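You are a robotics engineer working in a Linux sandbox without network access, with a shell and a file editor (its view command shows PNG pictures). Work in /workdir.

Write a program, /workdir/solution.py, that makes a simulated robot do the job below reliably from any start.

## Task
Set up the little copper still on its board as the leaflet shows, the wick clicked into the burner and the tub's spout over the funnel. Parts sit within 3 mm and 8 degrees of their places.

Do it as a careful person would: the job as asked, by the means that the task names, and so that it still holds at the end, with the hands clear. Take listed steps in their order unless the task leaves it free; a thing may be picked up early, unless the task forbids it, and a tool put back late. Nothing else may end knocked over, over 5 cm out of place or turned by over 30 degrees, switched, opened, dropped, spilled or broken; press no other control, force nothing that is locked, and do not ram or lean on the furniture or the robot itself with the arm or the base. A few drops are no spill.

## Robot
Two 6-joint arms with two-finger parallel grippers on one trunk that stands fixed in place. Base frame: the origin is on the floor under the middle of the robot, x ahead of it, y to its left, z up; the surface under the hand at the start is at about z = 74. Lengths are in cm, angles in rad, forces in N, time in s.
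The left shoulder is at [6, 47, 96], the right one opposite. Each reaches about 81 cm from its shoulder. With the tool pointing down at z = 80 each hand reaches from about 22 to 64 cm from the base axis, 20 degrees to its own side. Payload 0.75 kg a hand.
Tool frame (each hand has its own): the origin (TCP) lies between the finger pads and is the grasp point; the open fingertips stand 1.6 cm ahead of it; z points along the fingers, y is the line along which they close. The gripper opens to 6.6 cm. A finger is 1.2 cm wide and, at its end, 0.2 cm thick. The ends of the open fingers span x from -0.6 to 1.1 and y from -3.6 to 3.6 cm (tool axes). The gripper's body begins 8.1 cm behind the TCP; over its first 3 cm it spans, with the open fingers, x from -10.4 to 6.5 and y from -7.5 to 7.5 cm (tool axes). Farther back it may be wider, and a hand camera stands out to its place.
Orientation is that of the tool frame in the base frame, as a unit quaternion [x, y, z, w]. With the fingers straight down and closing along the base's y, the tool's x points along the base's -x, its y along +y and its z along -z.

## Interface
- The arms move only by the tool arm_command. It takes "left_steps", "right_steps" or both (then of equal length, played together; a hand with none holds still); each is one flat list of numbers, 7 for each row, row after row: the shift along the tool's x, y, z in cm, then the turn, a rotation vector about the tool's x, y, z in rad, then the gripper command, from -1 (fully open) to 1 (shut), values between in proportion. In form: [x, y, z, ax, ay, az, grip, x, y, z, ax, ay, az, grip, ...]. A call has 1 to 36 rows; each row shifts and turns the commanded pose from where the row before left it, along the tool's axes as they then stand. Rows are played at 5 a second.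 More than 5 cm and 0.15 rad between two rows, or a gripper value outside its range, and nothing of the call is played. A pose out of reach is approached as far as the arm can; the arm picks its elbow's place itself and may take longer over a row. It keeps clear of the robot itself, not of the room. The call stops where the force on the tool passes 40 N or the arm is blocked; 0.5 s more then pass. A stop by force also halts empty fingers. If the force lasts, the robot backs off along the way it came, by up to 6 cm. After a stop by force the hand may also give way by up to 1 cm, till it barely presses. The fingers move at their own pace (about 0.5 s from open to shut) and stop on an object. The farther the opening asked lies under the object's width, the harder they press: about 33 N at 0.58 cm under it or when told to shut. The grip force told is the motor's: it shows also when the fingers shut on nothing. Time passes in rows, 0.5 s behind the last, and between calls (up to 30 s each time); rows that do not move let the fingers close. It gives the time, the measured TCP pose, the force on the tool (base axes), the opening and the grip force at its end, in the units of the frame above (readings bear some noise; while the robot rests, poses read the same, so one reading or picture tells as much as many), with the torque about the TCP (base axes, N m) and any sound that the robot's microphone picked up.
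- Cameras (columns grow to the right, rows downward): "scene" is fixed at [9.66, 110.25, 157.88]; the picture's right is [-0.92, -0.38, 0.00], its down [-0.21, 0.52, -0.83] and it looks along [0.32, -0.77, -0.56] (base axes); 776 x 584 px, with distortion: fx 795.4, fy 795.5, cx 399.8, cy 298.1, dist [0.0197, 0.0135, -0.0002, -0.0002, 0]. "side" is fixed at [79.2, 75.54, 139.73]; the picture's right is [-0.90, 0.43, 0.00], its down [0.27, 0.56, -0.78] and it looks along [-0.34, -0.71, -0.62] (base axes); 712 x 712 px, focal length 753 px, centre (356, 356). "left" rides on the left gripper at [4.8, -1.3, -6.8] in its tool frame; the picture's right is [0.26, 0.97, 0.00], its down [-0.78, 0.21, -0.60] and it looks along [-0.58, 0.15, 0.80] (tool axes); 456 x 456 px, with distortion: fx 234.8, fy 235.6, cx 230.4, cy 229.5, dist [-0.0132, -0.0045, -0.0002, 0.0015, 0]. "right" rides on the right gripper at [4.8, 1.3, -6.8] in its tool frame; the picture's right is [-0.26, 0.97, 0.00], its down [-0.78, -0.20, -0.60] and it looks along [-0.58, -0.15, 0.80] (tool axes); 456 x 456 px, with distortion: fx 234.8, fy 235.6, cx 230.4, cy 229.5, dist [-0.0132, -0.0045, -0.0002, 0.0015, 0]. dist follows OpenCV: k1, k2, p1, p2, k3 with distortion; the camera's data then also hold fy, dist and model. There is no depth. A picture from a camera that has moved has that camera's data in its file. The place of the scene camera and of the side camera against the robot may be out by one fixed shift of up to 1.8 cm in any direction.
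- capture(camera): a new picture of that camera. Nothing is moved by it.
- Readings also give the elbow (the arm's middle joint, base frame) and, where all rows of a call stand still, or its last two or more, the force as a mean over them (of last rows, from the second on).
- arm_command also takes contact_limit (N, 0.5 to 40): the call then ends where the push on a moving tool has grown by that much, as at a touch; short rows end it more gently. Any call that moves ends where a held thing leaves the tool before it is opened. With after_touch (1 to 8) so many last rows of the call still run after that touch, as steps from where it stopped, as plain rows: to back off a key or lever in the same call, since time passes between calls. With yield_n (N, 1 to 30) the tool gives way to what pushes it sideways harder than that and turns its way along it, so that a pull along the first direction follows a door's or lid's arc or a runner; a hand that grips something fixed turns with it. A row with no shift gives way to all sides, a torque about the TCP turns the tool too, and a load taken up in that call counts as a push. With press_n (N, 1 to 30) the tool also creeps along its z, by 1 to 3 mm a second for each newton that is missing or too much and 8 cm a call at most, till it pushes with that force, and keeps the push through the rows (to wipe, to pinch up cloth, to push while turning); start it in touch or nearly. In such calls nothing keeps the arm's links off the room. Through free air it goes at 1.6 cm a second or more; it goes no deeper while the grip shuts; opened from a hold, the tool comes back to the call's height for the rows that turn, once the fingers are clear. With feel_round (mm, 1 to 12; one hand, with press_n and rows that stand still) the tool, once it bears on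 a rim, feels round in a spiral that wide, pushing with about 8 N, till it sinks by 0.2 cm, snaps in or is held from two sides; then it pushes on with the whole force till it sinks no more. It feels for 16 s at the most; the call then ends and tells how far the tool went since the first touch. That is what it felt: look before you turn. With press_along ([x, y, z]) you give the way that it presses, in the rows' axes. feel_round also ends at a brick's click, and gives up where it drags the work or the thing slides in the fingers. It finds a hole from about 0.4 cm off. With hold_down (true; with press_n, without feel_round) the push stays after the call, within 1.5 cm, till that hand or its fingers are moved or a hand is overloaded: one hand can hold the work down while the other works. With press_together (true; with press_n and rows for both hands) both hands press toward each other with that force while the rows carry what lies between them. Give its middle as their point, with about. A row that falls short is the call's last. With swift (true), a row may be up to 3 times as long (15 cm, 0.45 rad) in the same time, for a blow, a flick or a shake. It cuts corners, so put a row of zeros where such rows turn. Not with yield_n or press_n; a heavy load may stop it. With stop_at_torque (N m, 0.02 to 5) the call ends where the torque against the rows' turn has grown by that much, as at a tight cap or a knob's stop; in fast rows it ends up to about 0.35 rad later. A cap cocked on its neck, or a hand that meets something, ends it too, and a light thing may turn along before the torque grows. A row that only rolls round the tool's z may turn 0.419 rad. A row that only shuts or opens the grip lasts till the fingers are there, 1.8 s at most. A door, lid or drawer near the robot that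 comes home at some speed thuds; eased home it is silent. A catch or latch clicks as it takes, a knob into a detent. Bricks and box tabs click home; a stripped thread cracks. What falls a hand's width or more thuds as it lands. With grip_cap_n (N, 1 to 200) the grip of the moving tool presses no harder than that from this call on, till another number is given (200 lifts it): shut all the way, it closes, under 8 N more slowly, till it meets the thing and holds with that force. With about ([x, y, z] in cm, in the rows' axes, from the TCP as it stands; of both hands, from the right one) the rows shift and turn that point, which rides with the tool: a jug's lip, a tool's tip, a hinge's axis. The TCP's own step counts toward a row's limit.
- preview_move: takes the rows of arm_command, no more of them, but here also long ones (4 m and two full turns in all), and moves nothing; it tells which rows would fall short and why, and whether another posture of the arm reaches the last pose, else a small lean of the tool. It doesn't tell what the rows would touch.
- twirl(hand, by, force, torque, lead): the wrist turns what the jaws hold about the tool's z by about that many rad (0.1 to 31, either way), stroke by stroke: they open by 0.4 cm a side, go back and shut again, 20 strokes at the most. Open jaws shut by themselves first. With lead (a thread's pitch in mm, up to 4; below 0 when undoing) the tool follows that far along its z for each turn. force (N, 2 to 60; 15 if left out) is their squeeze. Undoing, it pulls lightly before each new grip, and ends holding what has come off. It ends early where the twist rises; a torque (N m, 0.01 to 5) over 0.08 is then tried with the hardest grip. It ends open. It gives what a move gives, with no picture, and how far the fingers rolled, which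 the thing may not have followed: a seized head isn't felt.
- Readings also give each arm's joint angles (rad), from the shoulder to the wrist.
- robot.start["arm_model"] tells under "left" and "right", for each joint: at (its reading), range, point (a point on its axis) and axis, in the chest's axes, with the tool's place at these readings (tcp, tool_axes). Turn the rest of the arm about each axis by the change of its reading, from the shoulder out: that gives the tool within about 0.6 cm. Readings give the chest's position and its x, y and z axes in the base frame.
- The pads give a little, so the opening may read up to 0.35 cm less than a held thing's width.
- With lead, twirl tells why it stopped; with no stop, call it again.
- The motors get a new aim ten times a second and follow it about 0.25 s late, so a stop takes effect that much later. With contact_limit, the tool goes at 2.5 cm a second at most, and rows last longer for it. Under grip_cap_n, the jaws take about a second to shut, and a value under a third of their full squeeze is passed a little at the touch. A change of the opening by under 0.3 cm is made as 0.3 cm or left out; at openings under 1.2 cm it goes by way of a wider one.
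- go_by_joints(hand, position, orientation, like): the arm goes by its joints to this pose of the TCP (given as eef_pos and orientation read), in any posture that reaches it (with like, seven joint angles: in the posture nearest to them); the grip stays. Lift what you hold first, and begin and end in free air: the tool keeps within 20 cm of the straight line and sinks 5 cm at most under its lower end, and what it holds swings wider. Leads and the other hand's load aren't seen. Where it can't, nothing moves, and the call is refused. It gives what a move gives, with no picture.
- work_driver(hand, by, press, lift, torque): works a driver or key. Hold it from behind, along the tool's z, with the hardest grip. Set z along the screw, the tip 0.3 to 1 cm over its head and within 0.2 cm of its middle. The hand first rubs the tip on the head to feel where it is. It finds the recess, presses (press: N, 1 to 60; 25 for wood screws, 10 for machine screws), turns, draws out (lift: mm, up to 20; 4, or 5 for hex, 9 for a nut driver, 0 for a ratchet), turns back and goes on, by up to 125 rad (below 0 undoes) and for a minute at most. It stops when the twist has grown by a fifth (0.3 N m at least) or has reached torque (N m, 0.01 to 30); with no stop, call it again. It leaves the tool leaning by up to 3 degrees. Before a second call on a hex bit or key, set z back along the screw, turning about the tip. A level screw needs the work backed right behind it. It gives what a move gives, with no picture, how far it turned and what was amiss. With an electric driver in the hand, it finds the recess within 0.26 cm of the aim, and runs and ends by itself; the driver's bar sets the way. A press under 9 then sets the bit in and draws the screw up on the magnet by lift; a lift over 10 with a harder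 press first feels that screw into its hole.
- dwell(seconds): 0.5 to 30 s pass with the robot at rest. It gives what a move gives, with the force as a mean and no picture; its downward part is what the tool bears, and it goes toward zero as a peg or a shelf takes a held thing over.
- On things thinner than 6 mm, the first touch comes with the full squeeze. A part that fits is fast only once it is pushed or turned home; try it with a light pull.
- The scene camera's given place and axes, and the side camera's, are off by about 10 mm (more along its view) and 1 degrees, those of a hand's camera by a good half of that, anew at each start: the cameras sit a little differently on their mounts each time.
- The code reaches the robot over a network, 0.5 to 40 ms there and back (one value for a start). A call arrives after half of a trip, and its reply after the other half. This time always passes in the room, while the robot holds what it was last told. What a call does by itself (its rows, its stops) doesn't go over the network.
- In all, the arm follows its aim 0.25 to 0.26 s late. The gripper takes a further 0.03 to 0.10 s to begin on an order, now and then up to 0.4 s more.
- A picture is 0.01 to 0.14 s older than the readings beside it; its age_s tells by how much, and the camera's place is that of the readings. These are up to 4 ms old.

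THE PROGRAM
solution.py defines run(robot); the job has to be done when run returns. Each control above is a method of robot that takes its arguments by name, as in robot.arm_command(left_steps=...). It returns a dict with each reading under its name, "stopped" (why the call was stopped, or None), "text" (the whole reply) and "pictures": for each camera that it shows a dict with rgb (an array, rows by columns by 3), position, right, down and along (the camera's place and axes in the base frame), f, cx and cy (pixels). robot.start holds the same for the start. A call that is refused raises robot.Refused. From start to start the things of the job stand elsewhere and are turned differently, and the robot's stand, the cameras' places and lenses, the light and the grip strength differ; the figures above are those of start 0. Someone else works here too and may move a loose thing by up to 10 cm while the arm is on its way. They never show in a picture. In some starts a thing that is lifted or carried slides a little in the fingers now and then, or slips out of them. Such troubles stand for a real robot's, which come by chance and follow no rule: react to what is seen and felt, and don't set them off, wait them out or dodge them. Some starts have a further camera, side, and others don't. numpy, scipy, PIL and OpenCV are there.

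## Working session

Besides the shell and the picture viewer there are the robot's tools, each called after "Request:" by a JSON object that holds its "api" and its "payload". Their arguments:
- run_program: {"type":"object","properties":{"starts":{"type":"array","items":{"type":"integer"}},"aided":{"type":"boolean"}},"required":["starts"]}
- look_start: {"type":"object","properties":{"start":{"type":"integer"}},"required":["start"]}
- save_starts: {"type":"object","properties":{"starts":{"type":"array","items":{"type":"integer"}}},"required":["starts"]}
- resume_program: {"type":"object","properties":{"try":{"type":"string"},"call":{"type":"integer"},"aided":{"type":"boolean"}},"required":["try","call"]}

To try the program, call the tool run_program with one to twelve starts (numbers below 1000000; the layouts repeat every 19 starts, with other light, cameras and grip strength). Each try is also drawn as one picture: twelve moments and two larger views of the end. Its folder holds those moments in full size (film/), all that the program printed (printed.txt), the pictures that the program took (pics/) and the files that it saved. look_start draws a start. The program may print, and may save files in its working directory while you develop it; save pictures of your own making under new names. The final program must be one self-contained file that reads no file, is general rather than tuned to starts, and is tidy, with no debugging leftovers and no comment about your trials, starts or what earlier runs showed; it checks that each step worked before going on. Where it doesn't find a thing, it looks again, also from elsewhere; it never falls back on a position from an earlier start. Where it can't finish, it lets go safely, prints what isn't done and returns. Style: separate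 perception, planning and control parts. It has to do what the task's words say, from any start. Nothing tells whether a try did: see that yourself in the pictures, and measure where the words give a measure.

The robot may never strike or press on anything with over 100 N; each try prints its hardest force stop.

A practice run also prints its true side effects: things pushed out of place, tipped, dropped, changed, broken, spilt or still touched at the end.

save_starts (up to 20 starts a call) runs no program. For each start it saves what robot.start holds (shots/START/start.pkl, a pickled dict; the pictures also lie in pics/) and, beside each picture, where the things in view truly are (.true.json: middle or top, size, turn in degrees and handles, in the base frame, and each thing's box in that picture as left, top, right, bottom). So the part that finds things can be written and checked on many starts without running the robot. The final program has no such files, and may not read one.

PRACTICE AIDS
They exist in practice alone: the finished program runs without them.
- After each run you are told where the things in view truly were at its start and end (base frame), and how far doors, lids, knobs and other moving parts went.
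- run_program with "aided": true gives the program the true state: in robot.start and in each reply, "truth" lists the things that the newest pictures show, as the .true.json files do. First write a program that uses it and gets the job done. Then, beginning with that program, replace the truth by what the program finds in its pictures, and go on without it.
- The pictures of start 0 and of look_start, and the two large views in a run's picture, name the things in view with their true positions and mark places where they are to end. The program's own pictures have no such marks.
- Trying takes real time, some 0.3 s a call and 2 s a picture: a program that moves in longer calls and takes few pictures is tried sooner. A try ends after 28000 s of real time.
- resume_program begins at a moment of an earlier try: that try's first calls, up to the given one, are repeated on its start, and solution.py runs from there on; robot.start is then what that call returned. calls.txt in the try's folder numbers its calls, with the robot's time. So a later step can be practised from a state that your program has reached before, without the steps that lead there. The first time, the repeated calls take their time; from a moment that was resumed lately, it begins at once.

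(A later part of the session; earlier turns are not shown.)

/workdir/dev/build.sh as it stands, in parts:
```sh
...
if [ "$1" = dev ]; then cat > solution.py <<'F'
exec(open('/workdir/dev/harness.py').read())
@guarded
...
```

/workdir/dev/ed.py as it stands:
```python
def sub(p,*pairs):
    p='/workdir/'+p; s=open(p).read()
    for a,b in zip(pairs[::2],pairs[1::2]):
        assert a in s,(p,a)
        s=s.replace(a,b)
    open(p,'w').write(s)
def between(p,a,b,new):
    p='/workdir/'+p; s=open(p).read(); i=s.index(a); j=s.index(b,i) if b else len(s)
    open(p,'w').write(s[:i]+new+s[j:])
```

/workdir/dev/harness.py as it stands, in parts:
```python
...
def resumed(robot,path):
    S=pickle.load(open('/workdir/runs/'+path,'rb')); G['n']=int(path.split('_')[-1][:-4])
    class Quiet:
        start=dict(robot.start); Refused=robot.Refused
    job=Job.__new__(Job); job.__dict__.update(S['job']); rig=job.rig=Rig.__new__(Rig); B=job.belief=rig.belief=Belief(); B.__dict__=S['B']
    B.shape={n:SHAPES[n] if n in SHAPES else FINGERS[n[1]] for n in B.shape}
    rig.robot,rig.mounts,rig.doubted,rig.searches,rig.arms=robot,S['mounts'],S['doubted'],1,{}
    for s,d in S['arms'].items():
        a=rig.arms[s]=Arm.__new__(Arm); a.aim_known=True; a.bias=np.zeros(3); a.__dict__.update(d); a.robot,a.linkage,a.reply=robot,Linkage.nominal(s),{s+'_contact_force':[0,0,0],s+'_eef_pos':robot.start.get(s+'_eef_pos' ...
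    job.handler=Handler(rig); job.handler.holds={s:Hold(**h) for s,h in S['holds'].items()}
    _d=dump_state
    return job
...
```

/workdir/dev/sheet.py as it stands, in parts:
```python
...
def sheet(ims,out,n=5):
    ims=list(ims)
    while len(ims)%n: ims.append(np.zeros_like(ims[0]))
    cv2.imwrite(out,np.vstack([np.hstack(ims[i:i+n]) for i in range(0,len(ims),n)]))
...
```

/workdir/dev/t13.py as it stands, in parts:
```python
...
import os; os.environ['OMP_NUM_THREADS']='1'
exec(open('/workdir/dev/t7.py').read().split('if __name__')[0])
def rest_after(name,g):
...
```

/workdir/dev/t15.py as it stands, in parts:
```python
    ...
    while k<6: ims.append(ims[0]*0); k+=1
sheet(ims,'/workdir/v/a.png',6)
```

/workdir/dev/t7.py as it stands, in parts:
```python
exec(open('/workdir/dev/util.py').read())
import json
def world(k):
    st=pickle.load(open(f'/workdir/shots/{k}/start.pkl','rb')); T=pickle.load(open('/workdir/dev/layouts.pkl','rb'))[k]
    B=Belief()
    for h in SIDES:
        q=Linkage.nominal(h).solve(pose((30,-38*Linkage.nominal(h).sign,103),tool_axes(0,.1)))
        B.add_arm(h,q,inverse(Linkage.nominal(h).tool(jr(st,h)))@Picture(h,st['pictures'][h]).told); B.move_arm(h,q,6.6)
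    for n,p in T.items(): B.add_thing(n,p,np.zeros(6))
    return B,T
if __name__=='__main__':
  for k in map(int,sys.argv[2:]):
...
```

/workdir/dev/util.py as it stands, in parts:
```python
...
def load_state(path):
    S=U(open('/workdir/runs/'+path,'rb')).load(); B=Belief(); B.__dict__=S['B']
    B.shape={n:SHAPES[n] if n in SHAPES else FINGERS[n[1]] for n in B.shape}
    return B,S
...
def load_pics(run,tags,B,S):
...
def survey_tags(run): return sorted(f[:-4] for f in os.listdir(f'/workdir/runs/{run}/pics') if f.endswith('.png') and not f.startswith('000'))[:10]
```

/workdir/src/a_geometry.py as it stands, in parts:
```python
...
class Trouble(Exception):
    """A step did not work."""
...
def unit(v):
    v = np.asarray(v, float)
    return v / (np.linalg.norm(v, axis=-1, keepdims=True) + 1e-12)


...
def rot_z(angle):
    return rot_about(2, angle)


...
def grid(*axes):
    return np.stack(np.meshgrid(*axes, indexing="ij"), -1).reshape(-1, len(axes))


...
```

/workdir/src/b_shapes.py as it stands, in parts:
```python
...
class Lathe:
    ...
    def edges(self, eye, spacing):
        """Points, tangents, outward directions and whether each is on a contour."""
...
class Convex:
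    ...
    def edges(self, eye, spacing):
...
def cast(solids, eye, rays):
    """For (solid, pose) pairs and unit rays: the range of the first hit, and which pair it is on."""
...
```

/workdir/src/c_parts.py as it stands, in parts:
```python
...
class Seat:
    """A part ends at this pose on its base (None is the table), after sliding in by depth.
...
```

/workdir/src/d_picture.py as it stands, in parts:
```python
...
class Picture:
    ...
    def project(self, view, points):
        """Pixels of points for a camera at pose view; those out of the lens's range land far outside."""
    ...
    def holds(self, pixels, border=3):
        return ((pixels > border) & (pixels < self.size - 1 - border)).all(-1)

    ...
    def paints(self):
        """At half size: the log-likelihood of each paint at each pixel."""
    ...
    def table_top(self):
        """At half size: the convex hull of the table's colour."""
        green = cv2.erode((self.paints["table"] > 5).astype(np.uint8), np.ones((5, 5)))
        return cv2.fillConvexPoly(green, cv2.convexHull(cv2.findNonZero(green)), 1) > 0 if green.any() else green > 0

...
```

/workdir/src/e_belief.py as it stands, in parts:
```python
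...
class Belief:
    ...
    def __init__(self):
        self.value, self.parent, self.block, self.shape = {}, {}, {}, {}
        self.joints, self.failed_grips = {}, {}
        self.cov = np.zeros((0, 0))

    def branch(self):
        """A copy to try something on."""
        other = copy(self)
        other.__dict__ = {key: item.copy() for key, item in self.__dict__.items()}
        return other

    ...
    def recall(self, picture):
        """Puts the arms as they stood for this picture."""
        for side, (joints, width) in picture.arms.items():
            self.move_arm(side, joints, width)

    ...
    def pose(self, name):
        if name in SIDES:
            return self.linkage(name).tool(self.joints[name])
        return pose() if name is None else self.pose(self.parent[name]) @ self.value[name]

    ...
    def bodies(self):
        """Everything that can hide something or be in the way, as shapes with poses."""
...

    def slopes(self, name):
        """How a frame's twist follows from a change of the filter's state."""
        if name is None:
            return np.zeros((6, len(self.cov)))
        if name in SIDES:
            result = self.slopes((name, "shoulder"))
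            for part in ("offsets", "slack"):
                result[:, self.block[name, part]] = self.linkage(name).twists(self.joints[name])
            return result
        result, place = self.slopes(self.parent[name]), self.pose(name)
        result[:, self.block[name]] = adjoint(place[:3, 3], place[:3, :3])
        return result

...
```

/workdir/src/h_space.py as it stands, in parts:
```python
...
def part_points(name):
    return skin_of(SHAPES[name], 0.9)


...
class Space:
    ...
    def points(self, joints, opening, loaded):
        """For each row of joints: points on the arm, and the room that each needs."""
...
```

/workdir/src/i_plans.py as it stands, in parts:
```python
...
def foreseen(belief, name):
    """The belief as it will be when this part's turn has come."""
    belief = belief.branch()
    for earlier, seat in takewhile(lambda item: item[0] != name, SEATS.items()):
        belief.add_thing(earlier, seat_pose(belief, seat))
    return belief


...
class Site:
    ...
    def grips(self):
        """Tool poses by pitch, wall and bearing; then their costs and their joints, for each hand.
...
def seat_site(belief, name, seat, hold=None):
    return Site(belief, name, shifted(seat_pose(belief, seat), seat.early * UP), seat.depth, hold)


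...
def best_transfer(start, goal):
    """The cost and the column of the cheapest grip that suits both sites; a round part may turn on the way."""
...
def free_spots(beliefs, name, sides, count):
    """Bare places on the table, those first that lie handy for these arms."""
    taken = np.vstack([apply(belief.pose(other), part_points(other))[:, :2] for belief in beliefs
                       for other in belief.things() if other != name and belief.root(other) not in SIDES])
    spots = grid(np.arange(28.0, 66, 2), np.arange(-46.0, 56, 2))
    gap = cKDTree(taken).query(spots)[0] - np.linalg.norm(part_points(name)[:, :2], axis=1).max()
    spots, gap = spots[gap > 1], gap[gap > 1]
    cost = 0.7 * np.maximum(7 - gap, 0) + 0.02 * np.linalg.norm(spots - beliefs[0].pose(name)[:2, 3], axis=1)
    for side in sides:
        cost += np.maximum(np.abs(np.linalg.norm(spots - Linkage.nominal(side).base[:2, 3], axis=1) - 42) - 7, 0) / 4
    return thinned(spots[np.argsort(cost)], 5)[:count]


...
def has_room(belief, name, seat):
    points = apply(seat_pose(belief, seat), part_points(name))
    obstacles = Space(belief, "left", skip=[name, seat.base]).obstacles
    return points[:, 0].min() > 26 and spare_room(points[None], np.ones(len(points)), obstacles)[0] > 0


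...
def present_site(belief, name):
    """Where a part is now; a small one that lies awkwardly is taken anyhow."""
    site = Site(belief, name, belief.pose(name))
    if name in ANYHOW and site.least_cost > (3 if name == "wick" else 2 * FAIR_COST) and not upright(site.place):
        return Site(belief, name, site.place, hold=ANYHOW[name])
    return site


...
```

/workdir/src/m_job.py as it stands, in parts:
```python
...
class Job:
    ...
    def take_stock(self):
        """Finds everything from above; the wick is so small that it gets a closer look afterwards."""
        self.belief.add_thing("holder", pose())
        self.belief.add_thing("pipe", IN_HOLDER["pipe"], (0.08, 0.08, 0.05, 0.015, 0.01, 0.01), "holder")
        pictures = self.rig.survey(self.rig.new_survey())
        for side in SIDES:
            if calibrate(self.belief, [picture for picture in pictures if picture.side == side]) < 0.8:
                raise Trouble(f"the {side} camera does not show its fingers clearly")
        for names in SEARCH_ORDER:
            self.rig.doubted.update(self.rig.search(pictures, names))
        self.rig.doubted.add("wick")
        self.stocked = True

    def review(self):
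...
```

```bash
cd /workdir && cat >> src/g_finder.py <<'F'


def find_table(belief, pictures):
    """The convex hull of the places that most pictures with a free view of them show as bare table."""
    xs, ys, belief = np.arange(18.0, 76), np.arange(-56.0, 68), belief.branch()
    spots = grid(xs, ys, [TABLE])
    votes = np.zeros(len(spots))
    for picture in pictures:
        belief.recall(picture)
        view = belief.pose((picture.side, "camera"))
        pixels, rays = picture.project(view, spots), spots - view[:3, 3]
        plain = picture.holds(pixels) & (unit(rays)[:, 2] < -0.5)
        plain[plain] = np.isinf(cast(belief.solids(skip=[(picture.side, "palm")]), view[:3, 3], unit(rays[plain]))[0])
        x, y = pixels[plain].T.astype(int) // 2
        votes[plain] += np.where(picture.paints["table"][y, x] > 0, 1, -1.5)
    bare = cv2.morphologyEx((votes > 0).astype(np.uint8).reshape(len(xs), -1), cv2.MORPH_OPEN, np.ones((4, 4)))
    if bare.sum() < 1000:
        raise Trouble("the table's top was not seen well")
    find_table.votes = votes.reshape(len(xs), -1), bare
    return ConvexHull(spots[bare.ravel() > 0, :2])
F
python - <<'F'
exec(open('dev/ed.py').read())
sub('src/e_belief.py','''    def slopes(self, name):''','''    def solids(self, skip=()):
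        return [(solid, place @ solid.place) for name, (shape, place) in self.bodies().items()
                if name not in skip for solid in shape]

    def slopes(self, name):''')
F
grep -n "for solid in shape\]" -B2 src/*.py; grep -n "def cast" -A16 src/b_shapes.py
cat > dev/t19.py <<'F'
exec(open('/workdir/dev/util.py').read())
import glob
ims=[]
for run in sys.argv[1:]:
    st=sorted(glob.glob(f'/workdir/runs/{run}/state_*.pkl'),key=lambda f:int(f.split('_')[-1][:-4]))[0]
    B,S=load_state(run+'/'+st.split('/')[-1]); pics=load_pics(run,survey_tags(run),B,S)
    t=time.time(); h=find_table(B,pics); v,bare=find_table.votes
    im=np.full(v.shape+(3,),128,np.uint8); im[v>0]=(0,160,0); im[bare>0]=(0,220,0); im[v<0]=(0,0,200)
    im=cv2.resize(im,None,fx=3.4,fy=3.4,interpolation=cv2.INTER_NEAREST)
    P=((h.points[h.vertices]-(18,-56)+.5)*3.4)[:,::-1]; cv2.polylines(im,[P.astype(np.int32)],True,(255,255,255),1)
    cv2.putText(im,run,(3,190),0,.45,(255,255,255),1); ims.append(im)
    g=grid(np.arange(18,50,.5),[-40,-20,0,20,40,55]); inside=(g@h.equations[:,:2].T+h.equations[:,2]).max(1)<0
    print(run,int(run.split('start')[1])%19,[g[inside&(g[:,1]==y),0].min(initial=99).item() for y in (-40,-20,0,20,40,55)],'%.1fs'%(time.time()-t),flush=True)
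sheet(ims,'/workdir/v/a.png',3)
F
python dev/t19.py 044_start{243,236,239,244} 043_start{13,2,9} 042_start{223,224,227} 040_start{1,5,6} 037_start{0,4}
```

```text
src/b_shapes.py-151-
src/b_shapes.py-152-def distance_to(shape, points):
src/b_shapes.py:153:    return np.min([solid.distance(apply(inverse(solid.place), points)) for solid in shape], axis=0)
--
src/b_shapes.py-168-
src/b_shapes.py-169-def skin_of(shape, spacing):
src/b_shapes.py:170:    return thinned(np.vstack([apply(solid.place, solid.skin(spacing / 2)) for solid in shape]), spacing)
--
src/b_shapes.py-172-
src/b_shapes.py-173-def placed(shape, place):
src/b_shapes.py:174:    shape = [copy(solid) for solid in shape]
--
src/d_picture.py-102-        self.picture = picture
src/d_picture.py-103-        eye, focal = view[:3, 3], picture.focal[0]
src/d_picture.py:104:        solids = [(solid, place @ solid.place) for shape, place in bodies.values() for solid in shape]
--
src/e_belief.py-115-    def solids(self, skip=()):
src/e_belief.py-116-        return [(solid, place @ solid.place) for name, (shape, place) in self.bodies().items()
src/e_belief.py:117:                if name not in skip for solid in shape]
--
src/g_finder.py-44-        self.picture, self.sought, self.view = picture, sought, belief.pose((picture.side, "camera"))
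src/g_finder.py-45-        solids = [(solid, place @ solid.place) for name, (shape, place) in belief.bodies().items()
src/g_finder.py:46:                  if name != (picture.side, "palm") for solid in shape]
--
src/h_space.py-35-    squares = (flat ** 2).sum(1)
src/h_space.py-36-    for shape, place, margin in obstacles:
src/h_space.py:37:        middles = np.array([apply(place @ solid.place, solid.middle) for solid in shape])
src/h_space.py-38-        centre = middles[0]
src/h_space.py:39:        reach = (np.linalg.norm(middles - centre, axis=1) + [solid.reach for solid in shape]).max()
--
src/i_plans.py-421-        seen.joints[other_side(side)] = busy[-1]
src/i_plans.py-422-    solids = [(solid, place @ solid.place) for name, (shape, place) in seen.bodies().items()
src/i_plans.py:423:              if name not in subjects and name[0] != side for solid in shape]
--
src/i_plans.py-450-        plain = (np.abs(local[:, :2]) < 0.9 * local[:, 2:]).all(1) & (ranges < 60)
src/i_plans.py-451-        solids = [(solid, place @ solid.place) for name, (shape, place) in belief.bodies().items()
src/i_plans.py:452:                  if name != (side, "palm") for solid in shape]
156:def cast(solids, eye, rays):
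157-    """For (solid, pose) pairs and unit rays: the range of the first hit, and which pair it is on."""
158-    depth, which = np.full(len(rays), np.inf), np.full(len(rays), -1)
159-    for index, (solid, place) in enumerate(solids):
160-        to_middle = apply(place, solid.middle) - eye
161-        near = np.flatnonzero(to_middle @ to_middle - np.maximum(rays @ to_middle, 0) ** 2 < solid.reach ** 2)
162-        if len(near):
163-            t = solid.hit((eye - place[:3, 3]) @ place[:3, :3], rays[near] @ place[:3, :3])
164-            first = t < depth[near]
165-            depth[near[first]], which[near[first]] = t[first], index
166-    return depth, which
167-
168-
169-def skin_of(shape, spacing):
170-    return thinned(np.vstack([apply(solid.place, solid.skin(spacing / 2)) for solid in shape]), spacing)
171-
172-
044_start243 15 [25.0, 25.0, 25.0, 24.5, 24.5, 24.5] 0.3s
044_start236 8 [24.5, 24.5, 24.5, 24.5, 25.0, 25.0] 0.3s
044_start239 11 [24.5, 24.5, 24.5, 24.5, 24.5, 24.5] 0.3s
044_start244 16 [29.5, 29.5, 29.5, 29.5, 29.5, 29.5] 0.3s
043_start13 13 [29.5, 29.5, 29.5, 29.5, 30.0, 30.0] 0.3s
043_start2 2 [24.5, 24.5, 24.5, 25.0, 25.0, 25.0] 0.3s
043_start9 9 [24.5, 24.5, 24.5, 24.5, 24.5, 24.5] 0.3s
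042_start223 14 [25.5, 25.5, 25.5, 25.5, 25.5, 26.0] 0.3s
042_start224 15 [24.5, 24.5, 24.5, 24.5, 24.5, 24.5] 0.3s
042_start227 18 [25.5, 25.5, 25.5, 25.5, 25.5, 25.5] 0.3s
040_start1 1 [24.5, 24.5, 24.5, 24.5, 24.5, 24.5] 0.3s
040_start5 5 [25.0, 24.5, 24.5, 24.5, 24.5, 24.5] 0.3s
040_start6 6 [25.5, 25.5, 25.5, 25.5, 25.5, 25.5] 0.3s
037_start0 0 [29.5, 29.5, 29.5, 30.0, 30.0, 30.0] 0.3s
037_start4 4 [25.5, 25.5, 25.5, 25.5, 25.5, 25.5] 0.3s
```

View /workdir/v/a.png

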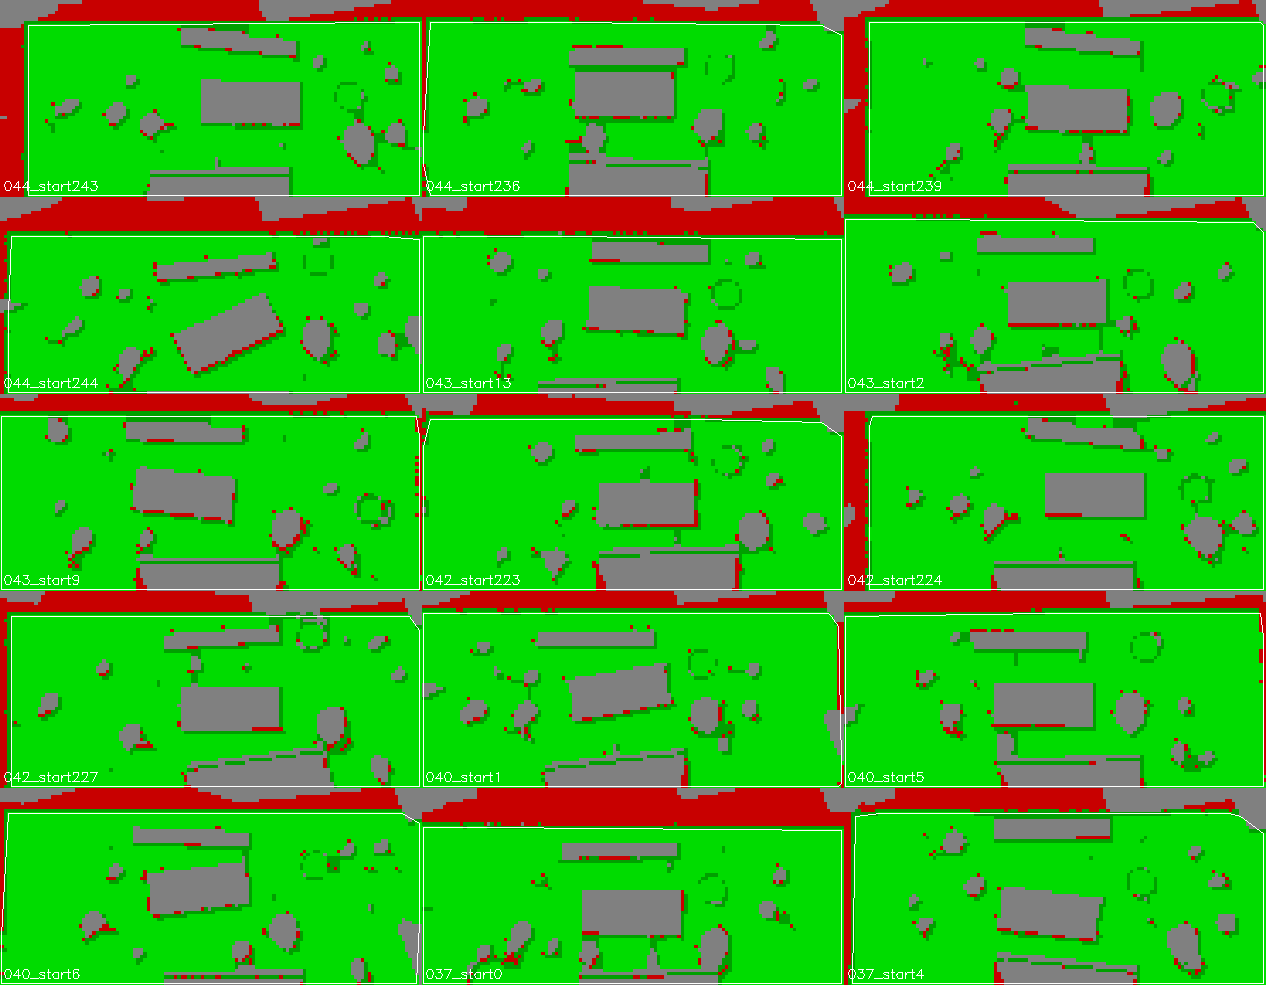

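```bash
cd /workdir && python - <<'F'
exec(open('dev/ed.py').read())
sub('src/g_finder.py','''np.ones((4, 4)))''','np.ones((5, 5)))','''    find_table.votes = votes.reshape(len(xs), -1), bare
    return ConvexHull(spots[bare.ravel() > 0, :2])''','''    return ConvexHull(spots[bare.ravel() > 0, :2]).equations''',
'''    """The convex hull of the places that most pictures with a free view of them show as bare table."""''',
'''    """The table's edges, as lines round the places that most pictures with a free view of them show as bare table."""''',
'''        solids = [(solid, place @ solid.place) for name, (shape, place) in belief.bodies().items()
                  if name != (picture.side, "palm") for solid in shape]
''','''        solids = belief.solids(skip=[(picture.side, "palm")])
''')
sub('src/e_belief.py','''        self.cov = np.zeros((0, 0))
''','''        self.cov, self.table_edges = np.zeros((0, 0)), np.zeros((0, 3))
''','''    def solids(self, skip=()):''','''    def inland(self, points):
        """How far points lie within the table's edges."""
        return -(points[:, :2] @ self.table_edges[:, :2].T + self.table_edges[:, 2]).max(1)

    def solids(self, skip=()):''')
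sub('src/i_plans.py','''    spots = grid(np.arange(28.0, 66, 2), np.arange(-46.0, 56, 2))
    gap = cKDTree(taken).query(spots)[0] - np.linalg.norm(part_points(name)[:, :2], axis=1).max()
    spots, gap = spots[gap > 1], gap[gap > 1]
''','''    spots, radius = grid(np.arange(28.0, 66, 2), np.arange(-46.0, 56, 2)), np.hypot(*part_points(name).T[:2]).max()
    gap = cKDTree(taken).query(spots)[0] - radius
    usable = (gap > 1) & (beliefs[0].inland(spots) > min(radius, 4) + 2.5)
    spots, gap = spots[usable], gap[usable]
''','''    return points[:, 0].min() > 26 and spare_room''','''    return belief.inland(points).min() > 1.5 and spare_room''',
'''        solids = [(solid, place @ solid.place) for name, (shape, place) in belief.bodies().items()
                  if name != (side, "palm") for solid in shape]
        plain[plain] = cast(solids, view''','''        plain[plain] = cast(belief.solids(skip=[(side, "palm")]), view''',
'''    solids = [(solid, place @ solid.place) for name, (shape, place) in seen.bodies().items()
              if name not in subjects and name[0] != side for solid in shape]
''','''    solids = seen.solids(skip=[name for name in seen.bodies() if name in subjects or name[0] == side])
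''')
sub('src/m_job.py','''        self.rig.doubted.add("wick")
        self.stocked''','''        self.rig.doubted.add("wick")
        self.belief.table_edges = find_table(self.belief, pictures)
        self.stocked''')
sub('dev/t7.py','''    return B,T
''','''    B.table_edges=np.array([(-1,0,28.5 if k in (0,13,16) or (k in (3,7,10,12,17) and T['holder'][0,3]>32.5) else 24),(1,0,-75),(0,-1,-50),(0,1,-66.)])
    return B,T
''')
sub('dev/harness.py','''    B.shape={n:SHAPES[n] if n in SHAPES else FINGERS[n[1]] for n in B.shape}
''','''    B.shape={n:SHAPES[n] if n in SHAPES else FINGERS[n[1]] for n in B.shape}
    B.__dict__.setdefault('table_edges',np.array([(-1,0,28.5 if int(path.split('/')[0].split('start')[1])%19 in (0,13,16) else 24.5),(1,0,-75),(0,-1,-50),(0,1,-66.)]))
''')
sub('dev/util.py','''    B.shape={n:SHAPES[n] if n in SHAPES else FINGERS[n[1]] for n in B.shape}
    return B,S''','''    B.shape={n:SHAPES[n] if n in SHAPES else FINGERS[n[1]] for n in B.shape}
    B.__dict__.setdefault('table_edges',np.array([(-1,0,28.5 if int(path.split('/')[0].split('start')[1])%19 in (0,13,16) else 24.5),(1,0,-75),(0,-1,-50),(0,1,-66.)]))
    return B,S''')
F
time bash dev/all.sh dev/t7.py
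```

```text
0  sie l44->58,54 bur l20(4) wic l0->40,40/s0 wic l60(2) tri l20(7) boi l20(2) sie l20(3) hel l20(2) fla r36(4) fun r20(4) pil r36(3) tub r44(2) coi r44(2) pip l36(1) the l36(2) 23
1  the r44->38,-10 bur l10(4) wic l12->28,20/s90 wic l60(2) tri l20(6) boi l20(2) sie l20(3) hel l20(2) fla r20(3) fun r10(3) pil r20(3) tub r28(2) coi r28(2) pip l28(1) the l36(2) 30
2  the l44->30,7 bur l20(4) wic l15->30,24/s-25 wic l60(3) tri l20(7) boi l20(2) sie l20(3) hel l20(2) fla r20(4) fun r20(4) pil r28(3) tub r36(2) coi r36(2) pip l28(1) the l28(2) 26
3  bur l36(3) wic l46->36,8/s-25 wic l15->36,14/s0 wic l60(2) tri l28(7) boi l36(2) sie l36(3) hel l36(2) fla r44(4) fun r20->36,8 fun l20(3) pil r52(2) tub r36(3) coi r44(2) pip l15->34,10/135 pip r44(1) the l44(2) 53
4  bur l20(4) wic l0->34,26/s0 wic l60(3) tri l20(4) boi l20(2) sie l28(3) hel l20(2) fla r20(4) fun r36(2) pil r28(3) tub r36(3) coi r44(2) pip l36(1) the l36(4) 19
5  bur l20(3) wic r0->38,-8/s0 wic r60(2) tri l20(6) boi l20(2) sie l20(3) hel l28(2) fla r20(3) fun r20(3) pil r20(3) tub r28(3) coi r36(2) pip l36(1) the l36(2) 31
6  bur l36(3) wic l15->28,20/s0 wic l52(2) tri l36(7) boi l36(2) sie l36(2) hel l44(2) fla r44(3) fun r44(3) pil r36(3) tub r36(2) coi l36(2) pip r36(1) the l44(2) 20
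7  bur l20(4) wic l60(2) tri l20(6) boi l20(2) sie l28(3) hel l20(2) fla r10(4) fun r10(4) pil r20(3) tub r28(3) coi r28(3) pip l36(1) the l36(2) 16
8  bur l20(4) wic l44(3) tri l10(6) boi l20(2) sie l10(3) hel l20(2) fla r20(4) fun r10(3) pil r20(2) tub r36(2) coi r28(3) pip l28(1) the l28(2) 18
9  bur l20(3) wic l60(2) tri l20(6) boi l20(2) sie l20(3) hel l28(2) fla r10(3) fun r10(4) pil r28(2) tub r28(4) coi r20(3) pip l36(1) the l36(2) 17
10  bur l10(5) wic l60(3) tri l20(7) boi l20(2) sie l20(3) hel l20(2) fla r20(4) fun r20(4) pil r36(3) tub r44(2) coi r44(2) pip l28(1) the l28(2) 20
11  hel l28->58,48 bur l10(4) wic l60(2) tri l20(6) boi l20(2) sie l20(3) hel l20(2) fla r28(5) fun r28(3) pil r44(3) tub r20->32,-24 tub r44(1) coi l28(2) pip l20(1) the l20(3) 17
12  bur l36(3) pip l15->33,17/135 wic l0->36,8/s-70 wic l60(2) tri l28(7) boi l36(2) sie l36(3) hel l36(2) fla r20->38,-10 fla l28(3) fun r10->38,-10 fun l28(3) pil r52(3) tub r36->56,-26 tub r44(2) coi l44(2) pip l44(1) the l44(2) 62
13  the l44->58,54 bur l20(4) wic l15->42,50/s0 wic l52(3) tri l20(6) boi l20(2) sie l20(3) hel l28(2) fla r20(4) fun r20(3) pil r28(3) tub r44(2) coi r44(2) pip l28(1) the l28(3) 20
14  bur l10(5) wic l15->36,54/s0 wic l60(2) tri l10(7) boi l20(2) sie l20(3) hel l20(2) fla r28(5) fun r36(3) pil r36(3) tub r44(1) coi r44(2) pip l20(1) the l20(3) 22
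15  bur l10(4) wic l0->42,36/s0 wic l60(3) tri l10(6) boi l20(2) sie l20(3) hel l20(2) fla r28(6) fun l36(2) pil r44(3) tub r20->40,-12 tub l44(2) coi r52(2) pip l20(1) the l20(3) 21
16  bur l44(3) boi l20->54,40 wic l30->46,30/s0 wic l60(2) tri l44(6) boi l44(1) sie l44(3) hel l52(1) fla r10->34,-14 fla l36(3) fun l52(3) pil r20->34,-14 pil l36(2) tub XX coi r10->36,-16 coi l44(3) pip l15->39,14/150 pip l44(1) the l52(4) 51
17  bur l20(4) wic l0->42,52/s-70 wic l0->36,48/s0 wic l60(3) tri l10(6) boi l20(2) sie l28(3) hel l20(2) fla r20(5) fun r20(4) pil r36(3) tub r44(1) coi r44(2) pip l28(1) the l20(3) 36
18  bur l20(4) wic l0->40,30/s0 wic l60(2) tri l20(7) boi l20(2) sie l10(4) hel l28(2) fla r28(5) fun r28(3) pil r44(2) tub r20->46,-20 tub r44(1) coi r52(2) pip l28(1) the l20(3) 22
real	4m32.259s
user	8m35.704s
sys	0m3.347s
```

```bash
cd /workdir && cat > dev/t20.py <<'F'
exec(open('/workdir/dev/t7.py').read().split("if __name__")[0])
k=int(sys.argv[1]); n=sys.argv[2]; B,T=world(k); B=foreseen(B,n)
start,goal=present_site(B,n),seat_site(B,n,SEATS[n])
print('start',start.grips[1].reshape(2,-1).min(1),'goal',goal.grips[1].reshape(2,-1).min(1),best_transfer(start,goal)[0])
for s in (start,goal):
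    c=s.grips[1]; idx=np.argwhere(np.isfinite(c)); o=np.argsort(c[np.isfinite(c)])
    print([(SIDES[a][0],int(PITCHES[p]/DEG),int(w),int(b*10),round(float(c[a,p,w,b]),1)) for a,p,w,b in idx[o][:40]],len(idx))
sides={start.best_side,goal.best_side}; print(sides,free_spots([B],n,sides,20).tolist())
for spot in free_spots([B],n,sides,20):
    row=[]
    for t in TURNS[::2]:
        st=seat_site(B,n,Seat(None,pose((*spot,TABLE),rot_z(t))))
        row.append(max(best_transfer(start,st)[0],best_transfer(st,goal)[0]))
    print(spot,np.array(row).round(0),flush=True)
F
python dev/t20.py 16 tub
```

```text
start [ inf 0.54] goal [0.1 inf] inf
[('r', 36, 0, 250, 0.5), ('r', 36, 1, 300, 0.6), ('r', 36, 1, 290, 0.8), ('r', 36, 0, 240, 0.8), ('r', 36, 1, 310, 0.8), ('r', 36, 0, 260, 0.9), ('r', 36, 0, 280, 0.9), ('r', 36, 1, 270, 1.0), ('r', 44, 0, 240, 1.0), ('r', 44, 1, 310, 1.0), ('r', 28, 1, 290, 1.0), ('r', 28, 0, 260, 1.0), ('r', 36, 1, 260, 1.1), ('r', 28, 0, 250, 1.1), ('r', 28, 1, 300, 1.1), ('r', 36, 0, 290, 1.1), ('r', 44, 0, 230, 1.1), ('r', 28, 1, 280, 1.1), ('r', 28, 0, 270, 1.2), ('r', 44, 1, 320, 1.2), ('r', 36, 1, 280, 1.2), ('r', 36, 0, 270, 1.2), ('r', 36, 0, 230, 1.2), ('r', 36, 1, 320, 1.3), ('r', 28, 0, 240, 1.3), ('r', 28, 1, 310, 1.3), ('r', 44, 1, 250, 1.3), ('r', 44, 0, 300, 1.4), ('r', 28, 1, 270, 1.5), ('r', 28, 0, 280, 1.7), ('r', 44, 0, 220, 1.7), ('r', 28, 0, 230, 1.8), ('r', 36, 0, 220, 1.8), ('r', 44, 1, 330, 1.8), ('r', 36, 1, 250, 1.8), ('r', 36, 1, 330, 1.9), ('r', 28, 1, 320, 1.9), ('r', 36, 0, 300, 2.0), ('r', 44, 1, 300, 2.0), ('r', 44, 0, 290, 2.1)] 71
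[('l', 28, 1, 210, 0.1), ('l', 28, 0, 210, 0.1), ('l', 28, 0, 200, 0.1), ('l', 28, 1, 220, 0.1), ('l', 28, 1, 200, 0.1), ('l', 28, 0, 220, 0.1), ('l', 28, 0, 190, 0.1), ('l', 28, 1, 230, 0.1), ('l', 28, 0, 180, 0.2), ('l', 28, 1, 240, 0.2), ('l', 28, 0, 170, 0.3), ('l', 28, 1, 250, 0.3), ('l', 36, 1, 210, 0.3), ('l', 36, 0, 210, 0.3), ('l', 36, 0, 200, 0.3), ('l', 36, 1, 220, 0.3), ('l', 20, 1, 230, 0.3), ('l', 20, 0, 190, 0.3), ('l', 28, 0, 160, 0.3), ('l', 28, 1, 260, 0.3), ('l', 20, 0, 180, 0.3), ('l', 36, 1, 200, 0.3), ('l', 20, 1, 240, 0.3), ('l', 36, 0, 220, 0.4), ('l', 36, 0, 190, 0.4), ('l', 20, 1, 220, 0.4), ('l', 36, 1, 230, 0.4), ('l', 20, 0, 200, 0.4), ('l', 28, 1, 190, 0.4), ('l', 36, 1, 190, 0.4), ('l', 36, 0, 230, 0.4), ('l', 28, 0, 230, 0.4), ('l', 20, 0, 170, 0.5), ('l', 36, 0, 180, 0.5), ('l', 20, 1, 250, 0.5), ('l', 36, 1, 240, 0.5), ('l', 36, 1, 180, 0.5), ('l', 36, 0, 240, 0.5), ('l', 20, 1, 210, 0.5), ('l', 36, 0, 170, 0.6)] 206
{'left', 'right'} [[36.0, -20.0], [52.0, -18.0], [42.0, 38.0], [58.0, -22.0], [36.0, 38.0], [48.0, 38.0], [60.0, -28.0], [42.0, 44.0], [44.0, 32.0], [52.0, 42.0], [36.0, 44.0], [64.0, -24.0], [60.0, -36.0], [56.0, -42.0], [48.0, 46.0], [58.0, -16.0], [42.0, 50.0], [64.0, -32.0], [58.0, 42.0], [56.0, -32.0]]
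[ 36. -20.] [inf inf inf inf inf inf inf inf inf inf inf inf inf inf inf inf inf inf]
[ 52. -18.] [inf inf inf inf inf inf inf inf inf inf inf inf inf inf inf inf inf inf]
[42. 38.] [inf inf inf inf inf inf inf inf inf inf inf inf inf inf inf inf inf inf]
[ 58. -22.] [inf inf inf inf inf inf inf inf inf inf inf inf inf inf inf inf inf inf]
[36. 38.] [inf inf inf inf inf inf inf inf inf inf inf inf inf inf inf inf inf inf]
[48. 38.] [inf inf inf inf inf inf inf inf inf inf inf inf inf inf inf inf inf inf]
[ 60. -28.] [inf inf inf inf inf inf inf inf inf inf inf inf inf inf inf inf inf inf]
[42. 44.] [inf inf inf inf inf inf inf inf inf inf inf inf inf inf inf inf inf inf]
[44. 32.] [inf inf inf inf inf inf inf inf inf inf inf inf inf inf inf inf inf inf]
[52. 42.] [inf inf inf inf inf inf inf inf inf inf inf inf inf inf inf inf inf inf]
[36. 44.] [inf inf inf inf inf inf inf inf inf inf inf inf inf inf inf inf inf inf]
[ 64. -24.] [inf inf inf inf inf inf inf inf inf inf inf inf inf inf inf inf inf inf]
[ 60. -36.] [inf inf inf inf inf inf inf inf inf inf inf inf inf inf inf inf inf inf]
[ 56. -42.] [inf inf inf inf inf inf inf inf inf inf inf inf inf inf inf inf inf inf]
[48. 46.] [inf inf inf inf inf inf inf inf inf inf inf inf inf inf inf inf inf inf]
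[ 58. -16.] [inf inf inf inf inf inf inf inf inf inf inf inf inf inf inf inf inf inf]
[42. 50.] [inf inf inf inf inf inf inf inf inf inf inf inf inf inf inf inf inf inf]
[ 64. -32.] [inf inf inf inf inf inf inf inf inf inf inf inf inf inf inf inf inf inf]
[58. 42.] [inf inf inf inf inf inf inf inf inf inf inf inf inf inf inf inf inf inf]
[ 56. -32.] [inf inf inf inf inf inf inf inf inf inf inf inf inf inf inf inf inf inf]
```

```bash
cd /workdir && cat > dev/t21.py <<'F'
exec(open('/workdir/dev/t7.py').read().split("if __name__")[0])
k=int(sys.argv[1]); n=sys.argv[2]; B,T=world(k); B=foreseen(B,n)
start,goal=present_site(B,n),seat_site(B,n,SEATS[n]); t0=time.time(); cnt=0
for x in eval(sys.argv[3]):
  for y in eval(sys.argv[4]):
    row=[]
    for t in TURNS[::4]:
        seat=Seat(None,pose((x,y,TABLE),rot_z(t)))
        if not has_room(B,n,seat): row.append(-1); continue
        st=seat_site(B,n,seat); cnt+=1
        row.append(max(best_transfer(start,st)[0],best_transfer(st,goal)[0]))
    if max(row)>0: print(x,y,'%.0f %.0f'%(np.hypot(x-6,y-47),np.hypot(x-6,y+47)),np.array(row).round(0),flush=True)
print((time.time()-t0)/cnt)
F
python dev/t21.py 16 tub "(33,35,38)" "range(-22,-8,2)" & python dev/t21.py 16 tub "(42,46,50)" "range(-18,6,4)" > /tmp/b.txt; wait; cat /tmp/b.txt
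```

```text
35 -22 75 38 [inf inf inf inf -1. -1. inf inf inf]
35 -20 73 40 [inf  7.  8.  7. -1. -1. inf inf inf]
35 -18 71 41 [ 6.  4. -1.  4. -1. -1. inf inf inf]
35 -16 69 42 [ 5. -1. -1.  3. -1. -1. inf inf inf]
38 -22 76 41 [inf inf inf inf inf inf inf -1. -1.]
38 -20 74 42 [inf inf inf inf inf inf inf inf inf]
38 -18 72 43 [10.  6. -1.  6.  7. inf inf inf inf]
38 -16 71 45 [ 6.  4. -1.  4.  5. inf inf inf inf]
0.816363112968311
42 -18 74 46 [inf inf inf -1. inf inf inf inf inf]
46 -18 76 49 [inf inf inf -1. inf inf inf inf inf]
46 -14 73 52 [inf  7.  7. -1. -1. inf inf inf inf]
46 -2 63 60 [inf -1.  1.  1. -1. -1. -1. inf inf]
46 2 60 63 [-1. -1.  2.  1. -1. -1. -1. inf inf]
50 -18 78 53 [inf inf inf inf inf inf inf inf inf]
50 -14 75 55 [inf inf inf inf -1. inf inf inf inf]
50 -10 72 57 [inf -1.  5.  5. -1. inf inf inf inf]
50 -6 69 60 [-1. -1.  3.  3.  3. -1. inf inf inf]
50 -2 66 63 [-1. -1. -1.  1.  2.  4. inf inf inf]
0.6735107092296376
```

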